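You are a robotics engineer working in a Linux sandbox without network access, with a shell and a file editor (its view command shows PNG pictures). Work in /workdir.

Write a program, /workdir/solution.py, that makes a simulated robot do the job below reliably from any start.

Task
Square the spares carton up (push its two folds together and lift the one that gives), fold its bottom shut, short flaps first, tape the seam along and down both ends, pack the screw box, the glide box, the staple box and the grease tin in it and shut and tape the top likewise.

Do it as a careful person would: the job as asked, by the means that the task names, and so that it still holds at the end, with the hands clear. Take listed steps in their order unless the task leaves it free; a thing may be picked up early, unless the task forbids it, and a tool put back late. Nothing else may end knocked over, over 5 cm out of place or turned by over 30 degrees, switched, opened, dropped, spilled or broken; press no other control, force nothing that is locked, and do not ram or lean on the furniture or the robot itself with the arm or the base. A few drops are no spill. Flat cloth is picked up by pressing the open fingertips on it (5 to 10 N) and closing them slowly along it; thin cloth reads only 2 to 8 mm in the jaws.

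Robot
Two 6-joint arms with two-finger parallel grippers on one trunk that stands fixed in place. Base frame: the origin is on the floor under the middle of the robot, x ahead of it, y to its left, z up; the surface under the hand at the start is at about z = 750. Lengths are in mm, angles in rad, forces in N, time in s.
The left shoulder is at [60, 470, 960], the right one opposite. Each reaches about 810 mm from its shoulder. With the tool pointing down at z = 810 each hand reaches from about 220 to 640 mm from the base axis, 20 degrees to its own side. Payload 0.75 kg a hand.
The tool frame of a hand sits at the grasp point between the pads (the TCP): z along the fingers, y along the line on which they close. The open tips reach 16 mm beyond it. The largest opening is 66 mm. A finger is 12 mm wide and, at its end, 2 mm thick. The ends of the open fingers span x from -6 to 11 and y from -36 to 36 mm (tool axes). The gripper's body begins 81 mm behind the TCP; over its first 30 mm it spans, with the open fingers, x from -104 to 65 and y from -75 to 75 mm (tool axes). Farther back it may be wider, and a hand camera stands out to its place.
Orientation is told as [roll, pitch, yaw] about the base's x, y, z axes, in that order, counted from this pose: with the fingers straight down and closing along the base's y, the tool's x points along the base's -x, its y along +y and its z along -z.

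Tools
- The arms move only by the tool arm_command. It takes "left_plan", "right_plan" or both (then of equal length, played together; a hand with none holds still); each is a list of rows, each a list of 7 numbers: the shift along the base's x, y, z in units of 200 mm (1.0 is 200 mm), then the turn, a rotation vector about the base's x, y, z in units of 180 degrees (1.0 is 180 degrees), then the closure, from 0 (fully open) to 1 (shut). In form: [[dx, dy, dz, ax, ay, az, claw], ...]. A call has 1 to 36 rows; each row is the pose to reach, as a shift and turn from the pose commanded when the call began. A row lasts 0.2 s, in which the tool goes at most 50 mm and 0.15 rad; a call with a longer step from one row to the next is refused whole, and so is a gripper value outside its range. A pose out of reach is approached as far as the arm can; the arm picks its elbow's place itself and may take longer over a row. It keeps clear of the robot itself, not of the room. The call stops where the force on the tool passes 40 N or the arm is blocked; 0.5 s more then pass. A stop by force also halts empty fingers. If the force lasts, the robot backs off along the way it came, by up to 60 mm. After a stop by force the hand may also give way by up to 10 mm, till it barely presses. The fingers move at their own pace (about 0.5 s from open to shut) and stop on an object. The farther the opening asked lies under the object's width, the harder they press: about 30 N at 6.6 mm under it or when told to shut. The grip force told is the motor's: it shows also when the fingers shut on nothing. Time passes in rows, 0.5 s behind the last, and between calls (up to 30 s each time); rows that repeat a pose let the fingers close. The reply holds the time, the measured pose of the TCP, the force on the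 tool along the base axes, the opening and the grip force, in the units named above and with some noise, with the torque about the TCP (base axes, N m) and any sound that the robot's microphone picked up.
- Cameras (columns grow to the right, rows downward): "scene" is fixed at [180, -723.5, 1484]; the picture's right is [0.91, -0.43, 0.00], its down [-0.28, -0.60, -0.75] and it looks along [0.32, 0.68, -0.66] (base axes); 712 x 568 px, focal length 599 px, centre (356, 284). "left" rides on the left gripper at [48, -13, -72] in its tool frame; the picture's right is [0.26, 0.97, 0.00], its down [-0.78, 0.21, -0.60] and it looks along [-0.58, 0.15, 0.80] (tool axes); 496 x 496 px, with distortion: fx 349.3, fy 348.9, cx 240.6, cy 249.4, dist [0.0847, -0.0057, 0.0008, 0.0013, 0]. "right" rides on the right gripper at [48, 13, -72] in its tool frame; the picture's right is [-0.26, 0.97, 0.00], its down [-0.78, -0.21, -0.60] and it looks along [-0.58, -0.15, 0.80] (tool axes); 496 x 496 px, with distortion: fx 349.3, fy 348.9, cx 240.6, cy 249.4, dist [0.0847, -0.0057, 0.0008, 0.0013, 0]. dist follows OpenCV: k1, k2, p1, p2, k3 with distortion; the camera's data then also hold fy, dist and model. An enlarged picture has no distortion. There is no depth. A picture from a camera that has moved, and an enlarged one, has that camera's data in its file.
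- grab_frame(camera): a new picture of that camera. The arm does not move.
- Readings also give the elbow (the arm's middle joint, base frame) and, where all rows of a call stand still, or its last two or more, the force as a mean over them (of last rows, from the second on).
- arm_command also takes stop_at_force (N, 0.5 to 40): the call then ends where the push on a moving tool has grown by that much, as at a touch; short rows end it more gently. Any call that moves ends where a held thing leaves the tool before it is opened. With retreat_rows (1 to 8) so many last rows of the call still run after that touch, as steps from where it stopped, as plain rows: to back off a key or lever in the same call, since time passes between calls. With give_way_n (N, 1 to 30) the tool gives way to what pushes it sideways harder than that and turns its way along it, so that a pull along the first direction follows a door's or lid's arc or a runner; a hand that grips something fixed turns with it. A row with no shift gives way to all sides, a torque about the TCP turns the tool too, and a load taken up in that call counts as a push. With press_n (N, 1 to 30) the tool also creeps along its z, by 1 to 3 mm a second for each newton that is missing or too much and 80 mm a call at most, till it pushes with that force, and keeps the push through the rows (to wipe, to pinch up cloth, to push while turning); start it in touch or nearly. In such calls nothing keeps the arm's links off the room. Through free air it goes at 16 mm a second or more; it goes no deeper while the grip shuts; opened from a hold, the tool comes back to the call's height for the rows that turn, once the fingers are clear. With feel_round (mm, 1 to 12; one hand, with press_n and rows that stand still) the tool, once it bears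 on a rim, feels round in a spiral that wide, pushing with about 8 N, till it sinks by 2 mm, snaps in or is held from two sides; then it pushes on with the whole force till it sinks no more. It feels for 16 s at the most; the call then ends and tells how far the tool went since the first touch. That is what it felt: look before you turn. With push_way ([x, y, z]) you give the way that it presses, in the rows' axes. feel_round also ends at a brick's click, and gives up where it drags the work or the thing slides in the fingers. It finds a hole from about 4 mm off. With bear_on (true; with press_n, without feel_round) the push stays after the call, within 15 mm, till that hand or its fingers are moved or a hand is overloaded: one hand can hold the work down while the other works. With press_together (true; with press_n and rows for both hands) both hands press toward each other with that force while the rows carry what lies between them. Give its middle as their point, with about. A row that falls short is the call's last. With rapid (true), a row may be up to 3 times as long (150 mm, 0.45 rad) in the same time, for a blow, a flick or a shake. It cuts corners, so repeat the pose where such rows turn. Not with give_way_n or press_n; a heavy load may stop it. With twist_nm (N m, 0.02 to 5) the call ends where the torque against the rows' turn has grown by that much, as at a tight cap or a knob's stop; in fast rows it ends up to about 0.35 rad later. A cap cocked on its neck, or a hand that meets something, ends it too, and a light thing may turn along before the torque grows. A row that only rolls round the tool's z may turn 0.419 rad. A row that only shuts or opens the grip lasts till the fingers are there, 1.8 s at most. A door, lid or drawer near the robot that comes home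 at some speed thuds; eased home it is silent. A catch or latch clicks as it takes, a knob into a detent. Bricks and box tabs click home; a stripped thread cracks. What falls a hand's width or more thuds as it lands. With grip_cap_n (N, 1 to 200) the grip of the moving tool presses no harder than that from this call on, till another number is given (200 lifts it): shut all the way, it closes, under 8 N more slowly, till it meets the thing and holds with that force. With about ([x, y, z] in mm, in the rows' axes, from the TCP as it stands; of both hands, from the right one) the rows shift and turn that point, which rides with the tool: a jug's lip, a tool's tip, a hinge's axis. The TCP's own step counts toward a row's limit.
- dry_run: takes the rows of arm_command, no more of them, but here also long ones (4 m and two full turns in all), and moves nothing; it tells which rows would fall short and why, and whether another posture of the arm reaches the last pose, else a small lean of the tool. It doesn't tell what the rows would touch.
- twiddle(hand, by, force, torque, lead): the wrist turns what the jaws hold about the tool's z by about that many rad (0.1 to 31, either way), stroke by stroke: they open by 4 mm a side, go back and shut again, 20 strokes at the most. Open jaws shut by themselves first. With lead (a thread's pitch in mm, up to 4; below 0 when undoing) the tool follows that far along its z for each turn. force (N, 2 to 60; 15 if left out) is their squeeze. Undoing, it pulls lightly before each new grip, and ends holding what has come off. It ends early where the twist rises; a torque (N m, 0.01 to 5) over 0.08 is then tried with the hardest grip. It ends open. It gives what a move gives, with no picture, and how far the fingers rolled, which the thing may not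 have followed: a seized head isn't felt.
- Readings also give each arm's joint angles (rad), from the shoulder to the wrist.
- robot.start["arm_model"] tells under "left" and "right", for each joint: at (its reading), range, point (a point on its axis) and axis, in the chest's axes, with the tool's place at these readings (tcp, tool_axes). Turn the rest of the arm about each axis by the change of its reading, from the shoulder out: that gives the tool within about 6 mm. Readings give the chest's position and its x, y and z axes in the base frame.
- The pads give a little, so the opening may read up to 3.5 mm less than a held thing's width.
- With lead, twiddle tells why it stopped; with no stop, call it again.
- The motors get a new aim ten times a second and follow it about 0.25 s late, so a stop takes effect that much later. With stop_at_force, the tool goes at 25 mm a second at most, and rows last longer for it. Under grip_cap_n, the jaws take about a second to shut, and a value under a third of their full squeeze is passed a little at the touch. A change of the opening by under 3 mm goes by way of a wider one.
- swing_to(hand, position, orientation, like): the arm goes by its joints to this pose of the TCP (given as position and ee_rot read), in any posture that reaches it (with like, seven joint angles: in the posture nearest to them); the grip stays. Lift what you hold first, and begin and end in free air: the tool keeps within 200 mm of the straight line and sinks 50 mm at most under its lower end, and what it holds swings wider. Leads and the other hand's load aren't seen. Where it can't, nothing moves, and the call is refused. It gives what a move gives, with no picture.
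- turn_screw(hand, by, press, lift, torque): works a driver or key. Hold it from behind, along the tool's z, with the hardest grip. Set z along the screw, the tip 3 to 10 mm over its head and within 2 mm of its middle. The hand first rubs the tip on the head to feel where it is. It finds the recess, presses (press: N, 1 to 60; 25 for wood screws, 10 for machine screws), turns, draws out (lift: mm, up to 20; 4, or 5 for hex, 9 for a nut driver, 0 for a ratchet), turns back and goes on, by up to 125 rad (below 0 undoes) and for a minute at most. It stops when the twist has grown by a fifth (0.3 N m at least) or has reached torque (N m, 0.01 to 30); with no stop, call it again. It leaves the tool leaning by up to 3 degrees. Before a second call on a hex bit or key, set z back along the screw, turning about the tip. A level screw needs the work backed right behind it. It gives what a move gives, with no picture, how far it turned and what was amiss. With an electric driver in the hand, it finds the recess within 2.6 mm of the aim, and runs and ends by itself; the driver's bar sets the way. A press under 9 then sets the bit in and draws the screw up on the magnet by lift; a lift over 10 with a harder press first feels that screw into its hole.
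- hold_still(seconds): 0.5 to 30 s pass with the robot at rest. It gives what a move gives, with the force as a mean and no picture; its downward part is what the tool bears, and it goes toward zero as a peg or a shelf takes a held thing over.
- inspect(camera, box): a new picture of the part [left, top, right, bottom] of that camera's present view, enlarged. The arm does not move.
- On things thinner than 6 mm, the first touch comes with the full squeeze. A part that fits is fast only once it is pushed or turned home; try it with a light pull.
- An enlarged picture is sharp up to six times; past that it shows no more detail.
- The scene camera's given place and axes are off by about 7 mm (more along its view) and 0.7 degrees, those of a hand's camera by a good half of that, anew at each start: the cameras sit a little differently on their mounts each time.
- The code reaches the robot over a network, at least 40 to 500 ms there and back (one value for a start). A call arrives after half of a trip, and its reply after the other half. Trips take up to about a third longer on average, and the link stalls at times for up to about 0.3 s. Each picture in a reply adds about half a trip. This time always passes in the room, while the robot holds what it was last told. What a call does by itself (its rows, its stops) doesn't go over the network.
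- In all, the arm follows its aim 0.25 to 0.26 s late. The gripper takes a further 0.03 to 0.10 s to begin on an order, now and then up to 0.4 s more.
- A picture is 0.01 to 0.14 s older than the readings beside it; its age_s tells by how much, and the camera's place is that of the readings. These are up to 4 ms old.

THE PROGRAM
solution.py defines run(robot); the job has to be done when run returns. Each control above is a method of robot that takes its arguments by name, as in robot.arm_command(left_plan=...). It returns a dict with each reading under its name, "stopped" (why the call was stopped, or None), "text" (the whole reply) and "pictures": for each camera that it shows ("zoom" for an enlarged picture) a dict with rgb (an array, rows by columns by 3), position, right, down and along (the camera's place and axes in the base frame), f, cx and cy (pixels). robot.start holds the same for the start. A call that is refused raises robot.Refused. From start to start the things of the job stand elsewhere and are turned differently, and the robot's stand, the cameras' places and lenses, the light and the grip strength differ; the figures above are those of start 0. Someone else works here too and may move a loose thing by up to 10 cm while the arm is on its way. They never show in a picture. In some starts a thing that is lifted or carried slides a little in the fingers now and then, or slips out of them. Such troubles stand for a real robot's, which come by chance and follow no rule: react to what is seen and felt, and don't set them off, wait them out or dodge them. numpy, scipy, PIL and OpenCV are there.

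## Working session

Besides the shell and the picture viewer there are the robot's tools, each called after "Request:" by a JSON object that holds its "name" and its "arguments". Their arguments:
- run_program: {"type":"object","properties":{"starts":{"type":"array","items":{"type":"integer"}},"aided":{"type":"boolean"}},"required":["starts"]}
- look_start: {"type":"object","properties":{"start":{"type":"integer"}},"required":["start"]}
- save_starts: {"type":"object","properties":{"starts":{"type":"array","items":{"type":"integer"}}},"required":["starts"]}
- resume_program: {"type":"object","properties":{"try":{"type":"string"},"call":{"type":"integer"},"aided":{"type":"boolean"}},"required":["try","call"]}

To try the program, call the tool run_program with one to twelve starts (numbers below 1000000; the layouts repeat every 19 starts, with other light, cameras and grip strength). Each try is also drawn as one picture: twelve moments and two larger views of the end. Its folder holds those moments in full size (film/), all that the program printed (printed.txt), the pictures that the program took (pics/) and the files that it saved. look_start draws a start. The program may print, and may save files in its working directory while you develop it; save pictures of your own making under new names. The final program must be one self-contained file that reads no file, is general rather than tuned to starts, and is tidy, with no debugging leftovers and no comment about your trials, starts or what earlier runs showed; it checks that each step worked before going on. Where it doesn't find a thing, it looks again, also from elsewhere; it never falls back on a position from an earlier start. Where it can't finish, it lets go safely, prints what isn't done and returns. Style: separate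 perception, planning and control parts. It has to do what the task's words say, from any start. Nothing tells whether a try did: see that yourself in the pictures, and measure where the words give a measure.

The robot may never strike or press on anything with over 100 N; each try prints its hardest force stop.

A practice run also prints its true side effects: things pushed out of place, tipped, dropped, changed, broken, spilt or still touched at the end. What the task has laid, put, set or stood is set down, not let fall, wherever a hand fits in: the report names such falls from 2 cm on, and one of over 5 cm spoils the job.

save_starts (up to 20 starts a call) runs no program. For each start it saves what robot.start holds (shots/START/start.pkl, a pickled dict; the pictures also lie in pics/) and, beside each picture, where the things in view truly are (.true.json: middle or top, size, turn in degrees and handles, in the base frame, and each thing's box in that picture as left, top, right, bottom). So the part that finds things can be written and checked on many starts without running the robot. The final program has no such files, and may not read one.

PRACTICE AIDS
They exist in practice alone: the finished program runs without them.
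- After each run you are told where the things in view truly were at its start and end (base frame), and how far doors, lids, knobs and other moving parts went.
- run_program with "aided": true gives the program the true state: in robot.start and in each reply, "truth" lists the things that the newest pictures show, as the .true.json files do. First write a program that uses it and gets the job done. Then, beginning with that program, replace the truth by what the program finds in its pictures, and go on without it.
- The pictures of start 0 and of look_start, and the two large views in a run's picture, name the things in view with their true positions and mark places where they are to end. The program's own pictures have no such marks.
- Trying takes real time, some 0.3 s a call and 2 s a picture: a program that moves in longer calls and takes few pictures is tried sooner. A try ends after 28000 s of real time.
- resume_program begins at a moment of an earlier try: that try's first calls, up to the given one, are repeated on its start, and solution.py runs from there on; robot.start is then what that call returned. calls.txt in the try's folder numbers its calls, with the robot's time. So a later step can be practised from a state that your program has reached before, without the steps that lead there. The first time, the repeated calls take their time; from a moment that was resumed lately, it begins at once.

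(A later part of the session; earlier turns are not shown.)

Request:
{"name": "run_program", "arguments": {"starts": [20,21,23,24,27,28,29,31,33,34], "aided": true}}

```text
start 20: the program crashed; ended at 77 s after 40 calls; force stops 0; side effects: none; picture: runs/070_start20/film.png
truly, at the start (base frame, mm): spares carton middle [430.0, -150.0, 752.0], turned -90.0 degrees; screw box middle [361.0, 214.0, 771.0], turned -26.0 degrees; spares carton inside top [387.0, -150.0, 828.0], turned -90.0 degrees; glide box middle [489.0, 268.0, 781.0], turned -26.0 degrees; staple box middle [445.0, 176.0, 768.0], turned -26.0 degrees; grease tin middle [406.0, 308.0, 774.0], turned -26.0 degrees; spares carton left bottom flap middle [347.0, -115.0, 758.0], turned to 0.0 degrees (shut 90.0, open 0.0); spares carton front bottom flap middle [343.0, -150.0, 752.0], turned to 0.0 degrees (shut 90.0, open 0.0); picking tray middle [425.0, 241.0, 757.0], turned -26.0 degrees; spares carton left wall middle [430.0, -115.0, 758.0], turned to 2.0 degrees (shut 90.0, open 0.0); spares carton back bottom flap middle [343.0, -300.0, 761.0], turned to 0.0 degrees (shut 90.0, open 0.0); spares carton left top flap middle [512.0, -115.0, 758.0], turned to 0.0 degrees (shut 90.0, open 0.0); spares carton front top flap middle [516.0, -150.0, 752.0], turned to 0.0 degrees (shut 90.0, open 0.0); spares carton back wall middle [430.0, -300.0, 761.0], turned to 178.0 degrees (shut 90.0, open 0.0); spares carton right bottom flap middle [347.0, -335.0, 754.0], turned to -0.0 degrees (shut 90.0, open 0.0); spares carton right wall middle [430.0, -335.0, 754.0], turned to 2.0 degrees (shut 90.0, open 0.0)
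truly, at the end (base frame, mm): spares carton middle [430.0, -150.0, 752.0], turned -90.0 degrees; screw box middle [361.0, 214.0, 771.0], turned -26.0 degrees; spares carton inside top [388.0, -150.0, 828.0], turned -90.0 degrees; glide box middle [489.0, 268.0, 781.0], turned -26.0 degrees; staple box middle [445.0, 176.0, 768.0], turned -26.0 degrees; grease tin middle [406.0, 308.0, 774.0], turned -26.0 degrees; spares carton front bottom flap middle [344.0, -150.0, 752.0], turned to 0.1 degrees (shut 90.0, open 0.0); spares carton left bottom flap middle [348.0, -115.0, 758.0], turned to 0.0 degrees (shut 90.0, open 0.0); spares carton back bottom flap middle [344.0, -300.0, 761.0], turned to 0.0 degrees (shut 90.0, open 0.0); spares carton left wall middle [430.0, -115.0, 758.0], turned to 2.0 degrees (shut 90.0, open 0.0); spares carton right bottom flap middle [348.0, -335.0, 754.0], turned to 0.0 degrees (shut 90.0, open 0.0); spares carton back wall middle [430.0, -300.0, 761.0], turned to 178.0 degrees (shut 90.0, open 0.0); spares carton right wall middle [430.0, -335.0, 754.0], turned to 2.0 degrees (shut 90.0, open 0.0); spares carton left top flap middle [512.0, -115.0, 758.0], turned to 0.0 degrees (shut 90.0, open 0.0); spares carton front top flap middle [516.0, -150.0, 752.0], turned to 0.1 degrees (shut 90.0, open 0.0); spares carton back top flap middle [516.0, -300.0, 761.0], turned to 0.0 degrees (shut 90.0, open 0.0)
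truly, parts that move: spares carton left bottom flap turns from 90 (shut) to 0 (open) degrees: 0 at the start, 0 to 0 on the way, 0 at the end; spares carton front bottom flap turns from 90 (shut) to 0 (open) degrees: 0 at the start, 0 to 0.1 on the way, 0.1 at the end; spares carton left wall turns from 90 (shut) to 0 (open) degrees: 2 at the start, 2 to 2 on the way, 2 at the end; spares carton back bottom flap turns from 90 (shut) to 0 (open) degrees: 0 at the start, 0 to 0 on the way, 0 at the end; spares carton left top flap turns from 90 (shut) to 0 (open) degrees: 0 at the start, 0 to 0 on the way, 0 at the end; spares carton front top flap turns from 90 (shut) to 0 (open) degrees: 0 at the start, 0 to 0.1 on the way, 0.1 at the end; spares carton back wall turns from 90 (shut) to 0 (open) degrees: 178 at the start, 178 to 178 on the way, 178 at the end; spares carton right bottom flap turns from 90 (shut) to 0 (open) degrees: -0 at the start, -0 to -0 on the way, 0 at the end
Traceback (most recent call last):
  File "solution.py", line 1151, in run
    feel([down('left', 125, 110), down('right', 125, -110)], 832)
    ~~~~^^^^^^^^^^^^^^^^^^^^^^^^^^^^^^^^^^^^^^^^^^^^^^^^^^^^^^^^^
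  File "solution.py", line 1146, in feel
    A.travel(870, *(f(z0 + 14) for f in spots), claw=dict.fromkeys(SIDES, 1), hold=1)
    ~~~~~~~~^^^^^^^^^^^^^^^^^^^^^^^^^^^^^^^^^^^^^^^^^^^^^^^^^^^^^^^^^^^^^^^^^^^^^^^^^
  File "solution.py", line 1067, in travel
    self.move(**ways, **options)
    ~~~~~~~~~^^^^^^^^^^^^^^^^^^^
  File "solution.py", line 1041, in move
    self._take_reply(self.robot.arm_command(**{s + '_plan': [self._row(s, pose) for pose in r[:n]] for s, r in rows.items()}, **options))
    ~~~~~~~~~~~~~~~~^^^^^^^^^^^^^^^^^^^^^^^^^^^^^^^^^^^^^^^^^^^^^^^^^^^^^^^^^^^^^^^^^^^^^^^^^^^^^^^^^^^^^^^^^^^^^^^^^^^^^^^^^^^^^^^^^^^^^
  File "solution.py", line 975, in _take_reply
    raise (Slip if 'left the tool' in str(why) else Trouble)(why)
<run_path>.Trouble: right hand out of reach, approached as far as the arm can

start 21: the program crashed; ended at 79 s after 39 calls; force stops 1, the hardest at 46 N; side effects: carton back is still touched; carton left is still touched; picture: runs/070_start21/film.png
truly, at the start (base frame, mm): spares carton middle [341.0, 27.0, 752.0], turned -91.0 degrees; screw box middle [327.0, 243.0, 771.0], turned -12.0 degrees; spares carton inside top [298.0, 28.0, 828.0], turned -91.0 degrees; glide box middle [438.0, 325.0, 781.0], turned -12.0 degrees; staple box middle [417.0, 226.0, 768.0], turned -12.0 degrees; grease tin middle [348.0, 344.0, 774.0], turned -12.0 degrees; spares carton left bottom flap middle [259.0, 64.0, 758.0], turned to 0.0 degrees (shut 90.0, open 0.0); spares carton front bottom flap middle [254.0, 29.0, 752.0], turned to 0.0 degrees (shut 90.0, open 0.0); spares carton left wall middle [341.0, 62.0, 758.0], turned to 2.0 degrees (shut 90.0, open 0.0); picking tray middle [382.0, 284.0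, 757.0], turned -12.0 degrees; spares carton back bottom flap middle [251.0, -121.0, 761.0], turned to 0.0 degrees (shut 90.0, open 0.0); spares carton back wall middle [337.0, -123.0, 761.0], turned to 178.0 degrees (shut 90.0, open 0.0); spares carton left top flap middle [424.0, 60.0, 758.0], turned to 0.0 degrees (shut 90.0, open 0.0); spares carton front top flap middle [427.0, 25.0, 752.0], turned to 0.0 degrees (shut 90.0, open 0.0); spares carton back top flap middle [424.0, -125.0, 761.0], turned to 0.0 degrees (shut 90.0, open 0.0); cross-head screwdriver middle [616.0, 300.0, 764.0], turned -95.0 degrees
truly, at the end (base frame, mm): spares carton middle [341.0, 26.0, 752.0], turned -92.0 degrees; screw box middle [327.0, 243.0, 771.0], turned -12.0 degrees; spares carton inside top [299.0, 27.0, 828.0], turned -92.0 degrees; glide box middle [438.0, 325.0, 781.0], turned -12.0 degrees; staple box middle [417.0, 226.0, 768.0], turned -12.0 degrees; grease tin middle [348.0, 344.0, 774.0], turned -12.0 degrees; spares carton left wall middle [342.0, 61.0, 758.0], turned to 2.0 degrees (shut 90.0, open 0.0); spares carton back wall middle [337.0, -124.0, 761.0], turned to 178.0 degrees (shut 90.0, open 0.0); spares carton left bottom flap middle [260.0, 64.0, 758.0], turned to 0.0 degrees (shut 90.0, open 0.0); spares carton left top flap middle [425.0, 59.0, 758.0], turned to 0.0 degrees (shut 90.0, open 0.0); spares carton back top flap middle [424.0, -126.0, 761.0], turned to -0.0 degrees (shut 90.0, open 0.0); spares carton back bottom flap middle [251.0, -121.0, 761.0], turned to 0.0 degrees (shut 90.0, open 0.0); spares carton front bottom flap middle [255.0, 29.0, 752.0], turned to 0.1 degrees (shut 90.0, open 0.0); spares carton front top flap middle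 [428.0, 24.0, 752.0], turned to 0.1 degrees (shut 90.0, open 0.0); picking tray middle [382.0, 284.0, 757.0], turned -12.0 degrees; red tape gun middle [409.0, -430.0, 779.0], turned 0.0 degrees
truly, parts that move: spares carton left bottom flap turns from 90 (shut) to 0 (open) degrees: 0 at the start, 0 to 0 on the way, 0 at the end; spares carton front bottom flap turns from 90 (shut) to 0 (open) degrees: 0 at the start, 0 to 0.1 on the way, 0.1 at the end; spares carton left wall turns from 90 (shut) to 0 (open) degrees: 2 at the start, 2 to 2 on the way, 2 at the end; spares carton back bottom flap turns from 90 (shut) to 0 (open) degrees: 0 at the start, 0 to 0 on the way, 0 at the end; spares carton back wall turns from 90 (shut) to 0 (open) degrees: 178 at the start, 178 to 178 on the way, 178 at the end; spares carton left top flap turns from 90 (shut) to 0 (open) degrees: 0 at the start, 0 to 0 on the way, 0 at the end; spares carton front top flap turns from 90 (shut) to 0 (open) degrees: 0 at the start, 0 to 0.1 on the way, 0.1 at the end; spares carton back top flap turns from 90 (shut) to 0 (open) degrees: 0 at the start, 0 to 0 on the way, -0 at the end
Traceback (most recent call last):
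  File "solution.py", line 1150, in run
    feel([down('left', *(F @ vec(-60, 0, 0))[:2], 25), down('right', *(F @ vec(200, 0, 0))[:2])], 757)
    ~~~~^^^^^^^^^^^^^^^^^^^^^^^^^^^^^^^^^^^^^^^^^^^^^^^^^^^^^^^^^^^^^^^^^^^^^^^^^^^^^^^^^^^^^^^^^^^^^^
  File "solution.py", line 1148, in feel
    A.move(*(f(z0 + z) for f in spots), step=4, hold=1)
    ~~~~~~^^^^^^^^^^^^^^^^^^^^^^^^^^^^^^^^^^^^^^^^^^^^^
  File "solution.py", line 1041, in move
    self._take_reply(self.robot.arm_command(**{s + '_plan': [self._row(s, pose) for pose in r[:n]] for s, r in rows.items()}, **options))
    ~~~~~~~~~~~~~~~~^^^^^^^^^^^^^^^^^^^^^^^^^^^^^^^^^^^^^^^^^^^^^^^^^^^^^^^^^^^^^^^^^^^^^^^^^^^^^^^^^^^^^^^^^^^^^^^^^^^^^^^^^^^^^^^^^^^^^
  File "solution.py", line 975, in _take_reply
    raise (Slip if 'left the tool' in str(why) else Trouble)(why)
<run_path>.Trouble: stopped in row 2 (right hand): the force on the tool passed its limit at 46 N (the readings are from after the stop); the commanded pose is now the measured one

start 23: the program crashed; ended at 77 s after 40 calls; force stops 0; side effects: none; picture: runs/070_start23/film.png
truly, at the start (base frame, mm): spares carton middle [407.0, -150.0, 752.0], turned -100.0 degrees; screw box middle [355.0, 194.0, 771.0], turned -11.0 degrees; spares carton inside top [365.0, -143.0, 828.0], turned -100.0 degrees; glide box middle [465.0, 278.0, 781.0], turned -11.0 degrees; staple box middle [446.0, 178.0, 768.0], turned -11.0 degrees; grease tin middle [375.0, 296.0, 774.0], turned -11.0 degrees; picking tray middle [410.0, 236.0, 757.0], turned -11.0 degrees; spares carton left bottom flap middle [332.0, -101.0, 758.0], turned to 0.0 degrees (shut 90.0, open 0.0); spares carton front bottom flap middle [322.0, -135.0, 752.0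], turned to 0.0 degrees (shut 90.0, open 0.0); spares carton left wall middle [413.0, -116.0, 758.0], turned to 2.0 degrees (shut 90.0, open 0.0); spares carton back bottom flap middle [295.0, -282.0, 761.0], turned to 0.0 degrees (shut 90.0, open 0.0); cross-head screwdriver middle [666.0, 150.0, 764.0], turned -95.0 degrees; screw middle [636.0, -26.0, 821.0], turned -90.0 degrees; spares carton back wall middle [380.0, -298.0, 761.0], turned to 178.0 degrees (shut 90.0, open 0.0); spares carton left top flap middle [494.0, -131.0, 758.0], turned to 0.0 degrees (shut 90.0, open 0.0); spares carton front top flap middle [492.0, -166.0, 752.0], turned to 0.0 degrees (shut 90.0, open 0.0)
truly, at the end (base frame, mm): spares carton middle [407.0, -150.0, 752.0], turned -101.0 degrees; screw box middle [355.0, 194.0, 771.0], turned -11.0 degrees; spares carton inside top [366.0, -143.0, 828.0], turned -101.0 degrees; glide box middle [465.0, 278.0, 781.0], turned -11.0 degrees; staple box middle [446.0, 178.0, 768.0], turned -11.0 degrees; grease tin middle [375.0, 296.0, 774.0], turned -11.0 degrees; spares carton front bottom flap middle [322.0, -135.0, 752.0], turned to 0.1 degrees (shut 90.0, open 0.0); spares carton left bottom flap middle [333.0, -101.0, 758.0], turned to 0.0 degrees (shut 90.0, open 0.0); spares carton back bottom flap middle [295.0, -282.0, 761.0], turned to 0.0 degrees (shut 90.0, open 0.0); spares carton left wall middle [414.0, -116.0, 758.0], turned to 2.0 degrees (shut 90.0, open 0.0); spares carton back wall middle [380.0, -298.0, 761.0], turned to 178.0 degrees (shut 90.0, open 0.0); spares carton front top flap middle [492.0, -166.0, 752.0], turned to 0.1 degrees (shut 90.0, open 0.0); spares carton left top flap middle [495.0, -131.0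, 758.0], turned to 0.0 degrees (shut 90.0, open 0.0); spares carton back top flap middle [464.0, -314.0, 761.0], turned to 0.0 degrees (shut 90.0, open 0.0); picking tray middle [410.0, 236.0, 757.0], turned -11.0 degrees
truly, parts that move: spares carton left bottom flap turns from 90 (shut) to 0 (open) degrees: 0 at the start, 0 to 0 on the way, 0 at the end; spares carton front bottom flap turns from 90 (shut) to 0 (open) degrees: 0 at the start, 0 to 0.1 on the way, 0.1 at the end; spares carton left wall turns from 90 (shut) to 0 (open) degrees: 2 at the start, 2 to 2 on the way, 2 at the end; spares carton back bottom flap turns from 90 (shut) to 0 (open) degrees: 0 at the start, 0 to 0 on the way, 0 at the end; spares carton back wall turns from 90 (shut) to 0 (open) degrees: 178 at the start, 178 to 178 on the way, 178 at the end; spares carton left top flap turns from 90 (shut) to 0 (open) degrees: 0 at the start, 0 to 0 on the way, 0 at the end; spares carton front top flap turns from 90 (shut) to 0 (open) degrees: 0 at the start, 0 to 0.1 on the way, 0.1 at the end; spares carton back top flap turns from 90 (shut) to 0 (open) degrees: 0 at the start, 0 to 0 on the way, 0 at the end
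Traceback (most recent call last):
  File "solution.py", line 1151, in run
    feel([down('left', 125, 110), down('right', 125, -110)], 832)
    ~~~~^^^^^^^^^^^^^^^^^^^^^^^^^^^^^^^^^^^^^^^^^^^^^^^^^^^^^^^^^
  File "solution.py", line 1146, in feel
    A.travel(870, *(f(z0 + 14) for f in spots), claw=dict.fromkeys(SIDES, 1), hold=1)
    ~~~~~~~~^^^^^^^^^^^^^^^^^^^^^^^^^^^^^^^^^^^^^^^^^^^^^^^^^^^^^^^^^^^^^^^^^^^^^^^^^
  File "solution.py", line 1067, in travel
    self.move(**ways, **options)
    ~~~~~~~~~^^^^^^^^^^^^^^^^^^^
  File "solution.py", line 1041, in move
    self._take_reply(self.robot.arm_command(**{s + '_plan': [self._row(s, pose) for pose in r[:n]] for s, r in rows.items()}, **options))
    ~~~~~~~~~~~~~~~~^^^^^^^^^^^^^^^^^^^^^^^^^^^^^^^^^^^^^^^^^^^^^^^^^^^^^^^^^^^^^^^^^^^^^^^^^^^^^^^^^^^^^^^^^^^^^^^^^^^^^^^^^^^^^^^^^^^^^
  File "solution.py", line 975, in _take_reply
    raise (Slip if 'left the tool' in str(why) else Trouble)(why)
<run_path>.Trouble: right hand out of reach, approached as far as the arm can

start 24: the program crashed; ended at 84 s after 44 calls; force stops 0; side effects: none; picture: runs/070_start24/film.png
truly, at the start (base frame, mm): spares carton middle [445.0, -66.0, 752.0], turned -93.0 degrees; screw box middle [484.0, 350.0, 771.0], turned -180.0 degrees; spares carton inside top [403.0, -64.0, 828.0], turned -93.0 degrees; glide box middle [393.0, 246.0, 781.0], turned -180.0 degrees; staple box middle [392.0, 348.0, 768.0], turned -180.0 degrees; grease tin middle [485.0, 246.0, 774.0], turned -180.0 degrees; picking tray middle [439.0, 298.0, 757.0], turned -180.0 degrees; spares carton left bottom flap middle [364.0, -26.0, 758.0], turned to 0.0 degrees (shut 90.0, open 0.0); spares carton front bottom flap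 middle [359.0, -61.0, 752.0], turned to 0.0 degrees (shut 90.0, open 0.0); spares carton left wall middle [447.0, -31.0, 758.0], turned to 2.0 degrees (shut 90.0, open 0.0); spares carton back bottom flap middle [351.0, -211.0, 761.0], turned to 0.0 degrees (shut 90.0, open 0.0); spares carton back wall middle [437.0, -215.0, 761.0], turned to 178.0 degrees (shut 90.0, open 0.0); spares carton right bottom flap middle [353.0, -246.0, 754.0], turned to -0.0 degrees (shut 90.0, open 0.0); spares carton left top flap middle [529.0, -35.0, 758.0], turned to 0.0 degrees (shut 90.0, open 0.0); spares carton front top flap middle [531.0, -70.0, 752.0], turned to 0.0 degrees (shut 90.0, open 0.0); spares carton right wall middle [435.0, -251.0, 754.0], turned to 2.0 degrees (shut 90.0, open 0.0)
truly, at the end (base frame, mm): spares carton middle [445.0, -66.0, 752.0], turned -93.0 degrees; screw box middle [484.0, 350.0, 771.0], turned -180.0 degrees; spares carton inside top [403.0, -64.0, 828.0], turned -93.0 degrees; glide box middle [393.0, 246.0, 781.0], turned -180.0 degrees; staple box middle [392.0, 348.0, 768.0], turned -180.0 degrees; grease tin middle [485.0, 246.0, 774.0], turned -180.0 degrees; spares carton front bottom flap middle [359.0, -61.0, 752.0], turned to 0.1 degrees (shut 90.0, open 0.0); spares carton back bottom flap middle [351.0, -211.0, 761.0], turned to 0.0 degrees (shut 90.0, open 0.0); spares carton left bottom flap middle [365.0, -26.0, 758.0], turned to 0.0 degrees (shut 90.0, open 0.0); spares carton right bottom flap middle [353.0, -246.0, 754.0], turned to 0.0 degrees (shut 90.0, open 0.0); spares carton back wall middle [437.0, -216.0, 761.0], turned to 178.0 degrees (shut 90.0, open 0.0); spares carton left wall middle [447.0, -31.0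, 758.0], turned to 2.0 degrees (shut 90.0, open 0.0); spares carton right wall middle [435.0, -251.0, 754.0], turned to 2.0 degrees (shut 90.0, open 0.0); picking tray middle [439.0, 298.0, 757.0], turned -180.0 degrees; spares carton front top flap middle [531.0, -70.0, 752.0], turned to 0.1 degrees (shut 90.0, open 0.0); spares carton left top flap middle [529.0, -35.0, 758.0], turned to 0.0 degrees (shut 90.0, open 0.0)
truly, parts that move: spares carton left bottom flap turns from 90 (shut) to 0 (open) degrees: 0 at the start, 0 to 0 on the way, 0 at the end; spares carton front bottom flap turns from 90 (shut) to 0 (open) degrees: 0 at the start, 0 to 0.1 on the way, 0.1 at the end; spares carton left wall turns from 90 (shut) to 0 (open) degrees: 2 at the start, 2 to 2 on the way, 2 at the end; spares carton back bottom flap turns from 90 (shut) to 0 (open) degrees: 0 at the start, 0 to 0 on the way, 0 at the end; spares carton back wall turns from 90 (shut) to 0 (open) degrees: 178 at the start, 178 to 178 on the way, 178 at the end; spares carton right bottom flap turns from 90 (shut) to 0 (open) degrees: -0 at the start, -0 to -0 on the way, 0 at the end; spares carton left top flap turns from 90 (shut) to 0 (open) degrees: 0 at the start, 0 to 0 on the way, 0 at the end; spares carton front top flap turns from 90 (shut) to 0 (open) degrees: 0 at the start, 0 to 0.1 on the way, 0.1 at the end
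Traceback (most recent call last):
  File "solution.py", line 1151, in run
    feel([down('left', 125, 110), down('right', 125, -110)], 832)
    ~~~~^^^^^^^^^^^^^^^^^^^^^^^^^^^^^^^^^^^^^^^^^^^^^^^^^^^^^^^^^
  File "solution.py", line 1148, in feel
    A.move(*(f(z0 + z) for f in spots), step=4, hold=1)
    ~~~~~~^^^^^^^^^^^^^^^^^^^^^^^^^^^^^^^^^^^^^^^^^^^^^
  File "solution.py", line 1041, in move
    self._take_reply(self.robot.arm_command(**{s + '_plan': [self._row(s, pose) for pose in r[:n]] for s, r in rows.items()}, **options))
    ~~~~~~~~~~~~~~~~^^^^^^^^^^^^^^^^^^^^^^^^^^^^^^^^^^^^^^^^^^^^^^^^^^^^^^^^^^^^^^^^^^^^^^^^^^^^^^^^^^^^^^^^^^^^^^^^^^^^^^^^^^^^^^^^^^^^^
  File "solution.py", line 975, in _take_reply
    raise (Slip if 'left the tool' in str(why) else Trouble)(why)
<run_path>.Trouble: left hand out of reach, approached as far as the arm can

start 27: the program crashed; ended at 71 s after 39 calls; force stops 1, the hardest at 41 N; side effects: carton back is still touched; carton left is still touched; picture: runs/070_start27/film.png
truly, at the start (base frame, mm): spares carton middle [393.0, -140.0, 752.0], turned -91.0 degrees; screw box middle [427.0, 107.0, 771.0], turned 98.0 degrees; spares carton inside top [351.0, -140.0, 828.0], turned -91.0 degrees; glide box middle [311.0, 182.0, 781.0], turned 98.0 degrees; staple box middle [412.0, 197.0, 768.0], turned 98.0 degrees; grease tin middle [325.0, 91.0, 774.0], turned 98.0 degrees; spares carton left bottom flap middle [311.0, -104.0, 758.0], turned to 0.0 degrees (shut 90.0, open 0.0); spares carton front bottom flap middle [306.0, -139.0, 752.0], turned to 0.0 degrees (shut 90.0, open 0.0); spares carton left wall middle [393.0, -105.0, 758.0], turned to 2.0 degrees (shut 90.0, open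 0.0); spares carton left top flap middle [476.0, -107.0, 758.0], turned to 0.0 degrees (shut 90.0, open 0.0); spares carton back bottom flap middle [304.0, -289.0, 761.0], turned to 0.0 degrees (shut 90.0, open 0.0); spares carton front top flap middle [479.0, -142.0, 752.0], turned to 0.0 degrees (shut 90.0, open 0.0); spares carton back wall middle [390.0, -290.0, 761.0], turned to 178.0 degrees (shut 90.0, open 0.0); picking tray middle [369.0, 145.0, 757.0], turned 98.0 degrees; spares carton right bottom flap middle [307.0, -324.0, 754.0], turned to -0.0 degrees (shut 90.0, open 0.0); spares carton right wall middle [390.0, -326.0, 754.0], turned to 2.0 degrees (shut 90.0, open 0.0)
truly, at the end (base frame, mm): spares carton middle [394.0, -142.0, 752.0], turned -91.0 degrees; screw box middle [427.0, 107.0, 771.0], turned 98.0 degrees; spares carton inside top [352.0, -141.0, 828.0], turned -91.0 degrees; glide box middle [311.0, 182.0, 781.0], turned 98.0 degrees; staple box middle [412.0, 197.0, 768.0], turned 98.0 degrees; grease tin middle [325.0, 91.0, 774.0], turned 98.0 degrees; spares carton right wall middle [391.0, -327.0, 754.0], turned to 2.0 degrees (shut 90.0, open 0.0); spares carton left wall middle [395.0, -107.0, 758.0], turned to 2.0 degrees (shut 90.0, open 0.0); spares carton back wall middle [391.0, -292.0, 761.0], turned to 178.0 degrees (shut 90.0, open 0.0); spares carton right top flap middle [473.0, -329.0, 754.0], turned to 0.0 degrees (shut 90.0, open 0.0); spares carton left bottom flap middle [312.0, -106.0, 758.0], turned to 0.0 degrees (shut 90.0, open 0.0); spares carton right bottom flap middle [308.0, -326.0, 754.0], turned to 0.0 degrees (shut 90.0, open 0.0); spares carton left top flap middle [477.0, -109.0, 758.0], turned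 to 0.0 degrees (shut 90.0, open 0.0); spares carton back top flap middle [478.0, -294.0, 761.0], turned to 0.0 degrees (shut 90.0, open 0.0); spares carton back bottom flap middle [305.0, -291.0, 761.0], turned to 0.0 degrees (shut 90.0, open 0.0); spares carton front bottom flap middle [308.0, -141.0, 752.0], turned to 0.1 degrees (shut 90.0, open 0.0)
truly, parts that move: spares carton left bottom flap turns from 90 (shut) to 0 (open) degrees: 0 at the start, 0 to 0 on the way, 0 at the end; spares carton front bottom flap turns from 90 (shut) to 0 (open) degrees: 0 at the start, 0 to 0.1 on the way, 0.1 at the end; spares carton left wall turns from 90 (shut) to 0 (open) degrees: 2 at the start, 2 to 2 on the way, 2 at the end; spares carton left top flap turns from 90 (shut) to 0 (open) degrees: 0 at the start, 0 to 0 on the way, 0 at the end; spares carton back bottom flap turns from 90 (shut) to 0 (open) degrees: 0 at the start, 0 to 0 on the way, 0 at the end; spares carton front top flap turns from 90 (shut) to 0 (open) degrees: 0 at the start, 0 to 0 on the way, 0 at the end; spares carton back wall turns from 90 (shut) to 0 (open) degrees: 178 at the start, 178 to 178 on the way, 178 at the end; spares carton right bottom flap turns from 90 (shut) to 0 (open) degrees: -0 at the start, -0 to -0 on the way, 0 at the end
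Traceback (most recent call last):
  File "solution.py", line 1150, in run
    feel([down('left', *(F @ vec(-60, 0, 0))[:2], 25), down('right', *(F @ vec(200, 0, 0))[:2])], 757)
    ~~~~^^^^^^^^^^^^^^^^^^^^^^^^^^^^^^^^^^^^^^^^^^^^^^^^^^^^^^^^^^^^^^^^^^^^^^^^^^^^^^^^^^^^^^^^^^^^^^
  File "solution.py", line 1148, in feel
    A.move(*(f(z0 + z) for f in spots), step=4, hold=1)
    ~~~~~~^^^^^^^^^^^^^^^^^^^^^^^^^^^^^^^^^^^^^^^^^^^^^
  File "solution.py", line 1041, in move
    self._take_reply(self.robot.arm_command(**{s + '_plan': [self._row(s, pose) for pose in r[:n]] for s, r in rows.items()}, **options))
    ~~~~~~~~~~~~~~~~^^^^^^^^^^^^^^^^^^^^^^^^^^^^^^^^^^^^^^^^^^^^^^^^^^^^^^^^^^^^^^^^^^^^^^^^^^^^^^^^^^^^^^^^^^^^^^^^^^^^^^^^^^^^^^^^^^^^^
  File "solution.py", line 975, in _take_reply
    raise (Slip if 'left the tool' in str(why) else Trouble)(why)
<run_path>.Trouble: stopped in row 2 (right hand): the force on the tool passed its limit at 41 N (the readings are from after the stop); the commanded pose is now the measured one

start 28: the program crashed; ended at 87 s after 39 calls; force stops 1, the hardest at 42 N; side effects: carton back is still touched; carton left is still touched; picture: runs/070_start28/film.png
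truly, at the start (base frame, mm): spares carton middle [329.0, 0.0, 752.0], turned -90.0 degrees; screw box middle [355.0, 338.0, 771.0], turned 88.0 degrees; spares carton inside top [287.0, 0.0, 828.0], turned -90.0 degrees; glide box middle [254.0, 434.0, 781.0], turned 88.0 degrees; staple box middle [356.0, 430.0, 768.0], turned 88.0 degrees; grease tin middle [251.0, 342.0, 774.0], turned 88.0 degrees; spares carton left bottom flap middle [247.0, 35.0, 758.0], turned to 0.0 degrees (shut 90.0, open 0.0); spares carton left wall middle [330.0, 35.0, 758.0], turned to 2.0 degrees (shut 90.0, open 0.0); spares carton front bottom flap middle [243.0, 0.0, 752.0], turned to 0.0 degrees (shut 90.0, open 0.0); spares carton left top flap middle [412.0, 35.0, 758.0], turned to 0.0 degrees (shut 90.0, open 0.0); spares carton front top flap middle [416.0, 0.0, 752.0], turned to 0.0 degrees (shut 90.0, open 0.0); spares carton back bottom flap middle [243.0, -150.0, 761.0], turned to 0.0 degrees (shut 90.0, open 0.0); spares carton back wall middle [329.0, -150.0, 761.0], turned to 178.0 degrees (shut 90.0, open 0.0); spares carton back top flap middle [416.0, -150.0, 761.0], turned to 0.0 degrees (shut 90.0, open 0.0); picking tray middle [304.0, 386.0, 757.0], turned 88.0 degrees; screw middle [536.0, 124.0, 821.0], turned -90.0 degrees
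truly, at the end (base frame, mm): screw box middle [355.0, 338.0, 771.0], turned 88.0 degrees; glide box middle [254.0, 434.0, 781.0], turned 88.0 degrees; staple box middle [356.0, 430.0, 768.0], turned 88.0 degrees; grease tin middle [251.0, 342.0, 774.0], turned 88.0 degrees; spares carton left wall middle [330.0, 35.0, 758.0], turned to 2.0 degrees (shut 90.0, open 0.0); spares carton back wall middle [330.0, -150.0, 761.0], turned to 178.0 degrees (shut 90.0, open 0.0); spares carton left bottom flap middle [247.0, 35.0, 758.0], turned to 0.0 degrees (shut 90.0, open 0.0); spares carton left top flap middle [412.0, 35.0, 758.0], turned to 0.0 degrees (shut 90.0, open 0.0); spares carton back bottom flap middle [243.0, -150.0, 761.0], turned to 0.0 degrees (shut 90.0, open 0.0); spares carton back top flap middle [416.0, -150.0, 761.0], turned to 0.0 degrees (shut 90.0, open 0.0); spares carton front bottom flap middle [243.0, 0.0, 752.0], turned to 0.1 degrees (shut 90.0, open 0.0); spares carton front top flap middle [416.0, 0.0, 752.0], turned to 0.1 degrees (shut 90.0, open 0.0); screw middle [536.0, 124.0, 821.0], turned -90.0 degrees; red tape gun middle [359.0, -430.0, 779.0], turned 0.0 degrees; picking tray middle [304.0, 386.0, 757.0], turned 88.0 degrees; screw middle [663.0, 117.0, 821.0], turned -90.0 degrees
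truly, parts that move: spares carton left bottom flap turns from 90 (shut) to 0 (open) degrees: 0 at the start, 0 to 0 on the way, 0 at the end; spares carton left wall turns from 90 (shut) to 0 (open) degrees: 2 at the start, 2 to 2 on the way, 2 at the end; spares carton front bottom flap turns from 90 (shut) to 0 (open) degrees: 0 at the start, 0 to 0.1 on the way, 0.1 at the end; spares carton left top flap turns from 90 (shut) to 0 (open) degrees: 0 at the start, 0 to 0 on the way, 0 at the end; spares carton front top flap turns from 90 (shut) to 0 (open) degrees: 0 at the start, 0 to 0.1 on the way, 0.1 at the end; spares carton back bottom flap turns from 90 (shut) to 0 (open) degrees: 0 at the start, 0 to 0 on the way, 0 at the end; spares carton back wall turns from 90 (shut) to 0 (open) degrees: 178 at the start, 178 to 178 on the way, 178 at the end; spares carton back top flap turns from 90 (shut) to 0 (open) degrees: 0 at the start, 0 to 0 on the way, 0 at the end
Traceback (most recent call last):
  File "solution.py", line 1150, in run
    feel([down('left', *(F @ vec(-60, 0, 0))[:2], 25), down('right', *(F @ vec(200, 0, 0))[:2])], 757)
    ~~~~^^^^^^^^^^^^^^^^^^^^^^^^^^^^^^^^^^^^^^^^^^^^^^^^^^^^^^^^^^^^^^^^^^^^^^^^^^^^^^^^^^^^^^^^^^^^^^
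  File "solution.py", line 1148, in feel
    A.move(*(f(z0 + z) for f in spots), step=4, hold=1)
    ~~~~~~^^^^^^^^^^^^^^^^^^^^^^^^^^^^^^^^^^^^^^^^^^^^^
  File "solution.py", line 1041, in move
    self._take_reply(self.robot.arm_command(**{s + '_plan': [self._row(s, pose) for pose in r[:n]] for s, r in rows.items()}, **options))
    ~~~~~~~~~~~~~~~~^^^^^^^^^^^^^^^^^^^^^^^^^^^^^^^^^^^^^^^^^^^^^^^^^^^^^^^^^^^^^^^^^^^^^^^^^^^^^^^^^^^^^^^^^^^^^^^^^^^^^^^^^^^^^^^^^^^^^
  File "solution.py", line 975, in _take_reply
    raise (Slip if 'left the tool' in str(why) else Trouble)(why)
<run_path>.Trouble: stopped in row 2 (right hand): the force on the tool passed its limit at 42 N (the readings are from after the stop); the commanded pose is now the measured one

start 29: the program crashed; ended at 75 s after 38 calls; force stops 1, the hardest at 42 N; side effects: carton back is still touched; carton left is still touched; picture: runs/070_start29/film.png
truly, at the start (base frame, mm): spares carton middle [336.0, -64.0, 752.0], turned -93.0 degrees; screw box middle [300.0, 219.0, 771.0], turned 19.0 degrees; spares carton inside top [294.0, -62.0, 828.0], turned -93.0 degrees; glide box middle [353.0, 348.0, 781.0], turned 19.0 degrees; staple box middle [386.0, 251.0, 768.0], turned 19.0 degrees; grease tin middle [266.0, 318.0, 774.0], turned 19.0 degrees; spares carton left bottom flap middle [255.0, -24.0, 758.0], turned to 0.0 degrees (shut 90.0, open 0.0); spares carton left wall middle [338.0, -29.0, 758.0], turned to 2.0 degrees (shut 90.0, open 0.0); spares carton front bottom flap middle [250.0, -59.0, 752.0], turned to 0.0 degrees (shut 90.0, open 0.0); spares carton back bottom flap middle [242.0, -209.0, 761.0], turned to 0.0 degrees (shut 90.0, open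 0.0); spares carton left top flap middle [420.0, -33.0, 758.0], turned to 0.0 degrees (shut 90.0, open 0.0); spares carton back wall middle [328.0, -214.0, 761.0], turned to 178.0 degrees (shut 90.0, open 0.0); spares carton front top flap middle [422.0, -69.0, 752.0], turned to 0.0 degrees (shut 90.0, open 0.0); picking tray middle [326.0, 284.0, 757.0], turned 19.0 degrees; spares carton back top flap middle [414.0, -218.0, 761.0], turned to 0.0 degrees (shut 90.0, open 0.0); screw middle [536.0, 74.0, 821.0], turned -90.0 degrees
truly, at the end (base frame, mm): spares carton middle [337.0, -65.0, 752.0], turned -93.0 degrees; screw box middle [300.0, 219.0, 771.0], turned 19.0 degrees; spares carton inside top [295.0, -62.0, 829.0], turned -93.0 degrees; glide box middle [353.0, 348.0, 781.0], turned 19.0 degrees; staple box middle [386.0, 251.0, 768.0], turned 19.0 degrees; grease tin middle [266.0, 318.0, 774.0], turned 19.0 degrees; spares carton left wall middle [339.0, -30.0, 758.0], turned to 2.0 degrees (shut 90.0, open 0.0); spares carton back wall middle [328.0, -214.0, 761.0], turned to 178.0 degrees (shut 90.0, open 0.0); spares carton left bottom flap middle [256.0, -25.0, 758.0], turned to 0.0 degrees (shut 90.0, open 0.0); spares carton left top flap middle [421.0, -34.0, 758.0], turned to 0.0 degrees (shut 90.0, open 0.0); spares carton back top flap middle [415.0, -219.0, 761.0], turned to -0.0 degrees (shut 90.0, open 0.0); spares carton back bottom flap middle [242.0, -210.0, 761.0], turned to 0.0 degrees (shut 90.0, open 0.0); spares carton front bottom flap middle [250.0, -60.0, 752.0], turned to 0.1 degrees (shut 90.0, open 0.0); spares carton front top flap middle [423.0, -69.0, 752.0], turned to 0.1 degrees (shut 90.0, open 0.0); screw middle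 [536.0, 74.0, 821.0], turned -90.0 degrees; red tape gun middle [359.0, -480.0, 779.0], turned 0.0 degrees
truly, parts that move: spares carton left bottom flap turns from 90 (shut) to 0 (open) degrees: 0 at the start, 0 to 0 on the way, 0 at the end; spares carton left wall turns from 90 (shut) to 0 (open) degrees: 2 at the start, 2 to 2 on the way, 2 at the end; spares carton front bottom flap turns from 90 (shut) to 0 (open) degrees: 0 at the start, 0 to 0.1 on the way, 0.1 at the end; spares carton back bottom flap turns from 90 (shut) to 0 (open) degrees: 0 at the start, 0 to 0 on the way, 0 at the end; spares carton left top flap turns from 90 (shut) to 0 (open) degrees: 0 at the start, 0 to 0 on the way, 0 at the end; spares carton back wall turns from 90 (shut) to 0 (open) degrees: 178 at the start, 178 to 178 on the way, 178 at the end; spares carton front top flap turns from 90 (shut) to 0 (open) degrees: 0 at the start, 0 to 0.1 on the way, 0.1 at the end; spares carton back top flap turns from 90 (shut) to 0 (open) degrees: 0 at the start, 0 to 0 on the way, -0 at the end
Traceback (most recent call last):
  File "solution.py", line 1150, in run
    feel([down('left', *(F @ vec(-60, 0, 0))[:2], 25), down('right', *(F @ vec(200, 0, 0))[:2])], 757)
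    ~~~~^^^^^^^^^^^^^^^^^^^^^^^^^^^^^^^^^^^^^^^^^^^^^^^^^^^^^^^^^^^^^^^^^^^^^^^^^^^^^^^^^^^^^^^^^^^^^^
  File "solution.py", line 1148, in feel
    A.move(*(f(z0 + z) for f in spots), step=4, hold=1)
    ~~~~~~^^^^^^^^^^^^^^^^^^^^^^^^^^^^^^^^^^^^^^^^^^^^^
  File "solution.py", line 1041, in move
    self._take_reply(self.robot.arm_command(**{s + '_plan': [self._row(s, pose) for pose in r[:n]] for s, r in rows.items()}, **options))
    ~~~~~~~~~~~~~~~~^^^^^^^^^^^^^^^^^^^^^^^^^^^^^^^^^^^^^^^^^^^^^^^^^^^^^^^^^^^^^^^^^^^^^^^^^^^^^^^^^^^^^^^^^^^^^^^^^^^^^^^^^^^^^^^^^^^^^
  File "solution.py", line 975, in _take_reply
    raise (Slip if 'left the tool' in str(why) else Trouble)(why)
<run_path>.Trouble: stopped in row 2 (right hand): the force on the tool passed its limit at 42 N (the readings are from after the stop); the commanded pose is now the measured one

start 31: the program crashed; ended at 87 s after 38 calls; force stops 1, the hardest at 40 N; side effects: carton back is still touched; carton left is still touched; picture: runs/070_start31/film.png
truly, at the start (base frame, mm): spares carton middle [385.0, -47.0, 752.0], turned -100.0 degrees; screw box middle [371.0, 320.0, 772.0], turned 0.0 degrees; spares carton inside top [344.0, -39.0, 828.0], turned -100.0 degrees; glide box middle [463.0, 423.0, 783.0], turned 0.0 degrees; staple box middle [463.0, 321.0, 769.0], turned 0.0 degrees; grease tin middle [371.0, 424.0, 776.0], turned 0.0 degrees; spares carton left wall middle [391.0, -12.0, 758.0], turned to 2.0 degrees (shut 90.0, open 0.0); spares carton left bottom flap middle [310.0, 2.0, 758.0], turned to 0.0 degrees (shut 90.0, open 0.0); spares carton front bottom flap middle [300.0, -32.0, 752.0], turned to 0.0 degrees (shut 90.0, open 0.0);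 spares carton left top flap middle [472.0, -27.0, 758.0], turned to 0.0 degrees (shut 90.0, open 0.0); spares carton front top flap middle [470.0, -62.0, 752.0], turned to 0.0 degrees (shut 90.0, open 0.0); spares carton back wall middle [358.0, -194.0, 761.0], turned to 178.0 degrees (shut 90.0, open 0.0); spares carton back bottom flap middle [273.0, -179.0, 761.0], turned to 0.0 degrees (shut 90.0, open 0.0); spares carton back top flap middle [443.0, -210.0, 761.0], turned to 0.0 degrees (shut 90.0, open 0.0); spares carton right wall middle [352.0, -229.0, 754.0], turned to 2.0 degrees (shut 90.0, open 0.0); spares carton right bottom flap middle [271.0, -214.0, 754.0], turned to -0.0 degrees (shut 90.0, open 0.0)
truly, at the end (base frame, mm): screw box middle [371.0, 320.0, 772.0], turned 0.0 degrees; spares carton inside top [344.0, -39.0, 828.0], turned -100.0 degrees; glide box middle [463.0, 423.0, 783.0], turned 0.0 degrees; staple box middle [463.0, 321.0, 769.0], turned 0.0 degrees; grease tin middle [371.0, 424.0, 776.0], turned 0.0 degrees; spares carton right wall middle [352.0, -229.0, 754.0], turned to 2.0 degrees (shut 90.0, open 0.0); spares carton left wall middle [392.0, -12.0, 758.0], turned to 2.0 degrees (shut 90.0, open 0.0); spares carton back wall middle [359.0, -194.0, 761.0], turned to 178.0 degrees (shut 90.0, open 0.0); spares carton right top flap middle [433.0, -244.0, 754.0], turned to 0.1 degrees (shut 90.0, open 0.0); spares carton left top flap middle [473.0, -27.0, 758.0], turned to 0.0 degrees (shut 90.0, open 0.0); spares carton left bottom flap middle [311.0, 2.0, 758.0], turned to 0.0 degrees (shut 90.0, open 0.0); spares carton back top flap middle [444.0, -210.0, 761.0], turned to 0.0 degrees (shut 90.0, open 0.0); spares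 carton right bottom flap middle [271.0, -214.0, 754.0], turned to 0.1 degrees (shut 90.0, open 0.0); spares carton back bottom flap middle [274.0, -179.0, 761.0], turned to -0.0 degrees (shut 90.0, open 0.0); spares carton front top flap middle [471.0, -62.0, 752.0], turned to 0.1 degrees (shut 90.0, open 0.0); spares carton front bottom flap middle [301.0, -31.0, 752.0], turned to 0.1 degrees (shut 90.0, open 0.0)
truly, parts that move: spares carton left wall turns from 90 (shut) to 0 (open) degrees: 2 at the start, 2 to 2 on the way, 2 at the end; spares carton left bottom flap turns from 90 (shut) to 0 (open) degrees: 0 at the start, 0 to 0 on the way, 0 at the end; spares carton front bottom flap turns from 90 (shut) to 0 (open) degrees: 0 at the start, 0 to 0.1 on the way, 0.1 at the end; spares carton left top flap turns from 90 (shut) to 0 (open) degrees: 0 at the start, 0 to 0 on the way, 0 at the end; spares carton front top flap turns from 90 (shut) to 0 (open) degrees: 0 at the start, 0 to 0.1 on the way, 0.1 at the end; spares carton back wall turns from 90 (shut) to 0 (open) degrees: 178 at the start, 178 to 178 on the way, 178 at the end; spares carton back bottom flap turns from 90 (shut) to 0 (open) degrees: 0 at the start, 0 to 0 on the way, -0 at the end; spares carton back top flap turns from 90 (shut) to 0 (open) degrees: 0 at the start, 0 to 0 on the way, 0 at the end
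Traceback (most recent call last):
  File "solution.py", line 1150, in run
    feel([down('left', *(F @ vec(-60, 0, 0))[:2], 25), down('right', *(F @ vec(200, 0, 0))[:2])], 757)
    ~~~~^^^^^^^^^^^^^^^^^^^^^^^^^^^^^^^^^^^^^^^^^^^^^^^^^^^^^^^^^^^^^^^^^^^^^^^^^^^^^^^^^^^^^^^^^^^^^^
  File "solution.py", line 1148, in feel
    A.move(*(f(z0 + z) for f in spots), step=4, hold=1)
    ~~~~~~^^^^^^^^^^^^^^^^^^^^^^^^^^^^^^^^^^^^^^^^^^^^^
  File "solution.py", line 1041, in move
    self._take_reply(self.robot.arm_command(**{s + '_plan': [self._row(s, pose) for pose in r[:n]] for s, r in rows.items()}, **options))
    ~~~~~~~~~~~~~~~~^^^^^^^^^^^^^^^^^^^^^^^^^^^^^^^^^^^^^^^^^^^^^^^^^^^^^^^^^^^^^^^^^^^^^^^^^^^^^^^^^^^^^^^^^^^^^^^^^^^^^^^^^^^^^^^^^^^^^
  File "solution.py", line 975, in _take_reply
    raise (Slip if 'left the tool' in str(why) else Trouble)(why)
<run_path>.Trouble: stopped in row 2 (right hand): the force on the tool passed its limit at 40 N (the readings are from after the stop); the commanded pose is now the measured one

start 33: the program crashed; ended at 71 s after 39 calls; force stops 1, the hardest at 45 N; side effects: carton back is still touched; carton left is still touched; picture: runs/070_start33/film.png
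truly, at the start (base frame, mm): spares carton middle [329.0, 0.0, 752.0], turned -90.0 degrees; screw box middle [259.0, 306.0, 771.0], turned 5.0 degrees; spares carton inside top [287.0, 0.0, 828.0], turned -90.0 degrees; glide box middle [342.0, 418.0, 781.0], turned 5.0 degrees; staple box middle [350.0, 316.0, 768.0], turned 5.0 degrees; grease tin middle [250.0, 410.0, 774.0], turned 5.0 degrees; spares carton left wall middle [330.0, 35.0, 758.0], turned to 2.0 degrees (shut 90.0, open 0.0); spares carton left top flap middle [412.0, 35.0, 758.0], turned to 0.0 degrees (shut 90.0, open 0.0); spares carton front top flap middle [416.0, 0.0, 752.0], turned to 0.0 degrees (shut 90.0, open 0.0); spares carton left bottom flap middle [247.0, 35.0, 758.0], turned to 0.0 degrees (shut 90.0, open 0.0); spares carton front bottom flap middle [243.0, 0.0, 752.0], turned to 0.0 degrees (shut 90.0, open 0.0); spares carton back wall middle [329.0, -150.0, 761.0], turned to 178.0 degrees (shut 90.0, open 0.0); spares carton back top flap middle [416.0, -150.0, 761.0], turned to 0.0 degrees (shut 90.0, open 0.0); picking tray middle [300.0, 362.0, 757.0], turned 5.0 degrees; spares carton back bottom flap middle [243.0, -150.0, 761.0], turned to 0.0 degrees (shut 90.0, open 0.0); cross-head screwdriver middle [566.0, 300.0, 764.0], turned -95.0 degrees
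truly, at the end (base frame, mm): spares carton middle [330.0, 0.0, 752.0], turned -90.0 degrees; screw box middle [259.0, 306.0, 771.0], turned 5.0 degrees; glide box middle [342.0, 418.0, 781.0], turned 5.0 degrees; staple box middle [350.0, 316.0, 768.0], turned 5.0 degrees; grease tin middle [250.0, 410.0, 774.0], turned 5.0 degrees; spares carton left wall middle [330.0, 35.0, 758.0], turned to 2.0 degrees (shut 90.0, open 0.0); spares carton back wall middle [330.0, -150.0, 761.0], turned to 178.0 degrees (shut 90.0, open 0.0); spares carton left top flap middle [412.0, 35.0, 758.0], turned to 0.0 degrees (shut 90.0, open 0.0); spares carton left bottom flap middle [247.0, 35.0, 758.0], turned to 0.0 degrees (shut 90.0, open 0.0); spares carton back top flap middle [416.0, -150.0, 761.0], turned to 0.0 degrees (shut 90.0, open 0.0); spares carton back bottom flap middle [244.0, -150.0, 761.0], turned to 0.0 degrees (shut 90.0, open 0.0); spares carton front top flap middle [416.0, 0.0, 752.0], turned to 0.1 degrees (shut 90.0, open 0.0); red tape gun middle [359.0, -430.0, 779.0], turned 0.0 degrees; picking tray middle [300.0, 362.0, 757.0], turned 5.0 degrees; carton leaflet middle [670.0, -110.0, 963.0], turned -90.0 degrees; screw middle [640.0, 269.0, 769.0], turned -159.0 degrees
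truly, parts that move: spares carton left wall turns from 90 (shut) to 0 (open) degrees: 2 at the start, 2 to 2 on the way, 2 at the end; spares carton left top flap turns from 90 (shut) to 0 (open) degrees: 0 at the start, 0 to 0 on the way, 0 at the end; spares carton front top flap turns from 90 (shut) to 0 (open) degrees: 0 at the start, 0 to 0.1 on the way, 0.1 at the end; spares carton left bottom flap turns from 90 (shut) to 0 (open) degrees: 0 at the start, 0 to 0 on the way, 0 at the end; spares carton front bottom flap turns from 90 (shut) to 0 (open) degrees: 0 at the start, 0 to 0 on the way, 0 at the end; spares carton back wall turns from 90 (shut) to 0 (open) degrees: 178 at the start, 178 to 178 on the way, 178 at the end; spares carton back top flap turns from 90 (shut) to 0 (open) degrees: 0 at the start, 0 to 0 on the way, 0 at the end; spares carton back bottom flap turns from 90 (shut) to 0 (open) degrees: 0 at the start, 0 to 0 on the way, 0 at the end
Traceback (most recent call last):
  File "solution.py", line 1150, in run
    feel([down('left', *(F @ vec(-60, 0, 0))[:2], 25), down('right', *(F @ vec(200, 0, 0))[:2])], 757)
    ~~~~^^^^^^^^^^^^^^^^^^^^^^^^^^^^^^^^^^^^^^^^^^^^^^^^^^^^^^^^^^^^^^^^^^^^^^^^^^^^^^^^^^^^^^^^^^^^^^
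  File "solution.py", line 1148, in feel
    A.move(*(f(z0 + z) for f in spots), step=4, hold=1)
    ~~~~~~^^^^^^^^^^^^^^^^^^^^^^^^^^^^^^^^^^^^^^^^^^^^^
  File "solution.py", line 1041, in move
    self._take_reply(self.robot.arm_command(**{s + '_plan': [self._row(s, pose) for pose in r[:n]] for s, r in rows.items()}, **options))
    ~~~~~~~~~~~~~~~~^^^^^^^^^^^^^^^^^^^^^^^^^^^^^^^^^^^^^^^^^^^^^^^^^^^^^^^^^^^^^^^^^^^^^^^^^^^^^^^^^^^^^^^^^^^^^^^^^^^^^^^^^^^^^^^^^^^^^
  File "solution.py", line 975, in _take_reply
    raise (Slip if 'left the tool' in str(why) else Trouble)(why)
<run_path>.Trouble: stopped in row 2 (right hand): the force on the tool passed its limit at 45 N (the readings are from after the stop); the commanded pose is now the measured one

start 34: the program crashed; ended at 81 s after 44 calls; force stops 0; side effects: none; picture: runs/070_start34/film.png
truly, at the start (base frame, mm): spares carton middle [362.0, -162.0, 752.0], turned -88.0 degrees; screw box middle [354.0, 271.0, 771.0], turned -167.0 degrees; spares carton inside top [320.0, -163.0, 828.0], turned -88.0 degrees; glide box middle [288.0, 149.0, 781.0], turned -167.0 degrees; staple box middle [265.0, 248.0, 768.0], turned -167.0 degrees; grease tin middle [378.0, 170.0, 774.0], turned -167.0 degrees; spares carton left wall middle [361.0, -127.0, 758.0], turned to 2.0 degrees (shut 90.0, open 0.0); spares carton left bottom flap middle [279.0, -129.0, 758.0], turned to 0.0 degrees (shut 90.0, open 0.0); spares carton front bottom flap middle [276.0, -165.0, 752.0], turned to 0.0 degrees (shut 90.0, open 0.0); spares carton left top flap middle [443.0, -125.0, 758.0], turned to 0.0 degrees (shut 90.0, open 0.0); spares carton front top flap middle [448.0, -160.0, 752.0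], turned to 0.0 degrees (shut 90.0, open 0.0); screw middle [536.0, -26.0, 821.0], turned -90.0 degrees; spares carton back wall middle [366.0, -312.0, 761.0], turned to 178.0 degrees (shut 90.0, open 0.0); spares carton back bottom flap middle [279.0, -314.0, 761.0], turned to 0.0 degrees (shut 90.0, open 0.0); picking tray middle [321.0, 210.0, 757.0], turned -167.0 degrees; spares carton back top flap middle [452.0, -310.0, 761.0], turned to 0.0 degrees (shut 90.0, open 0.0)
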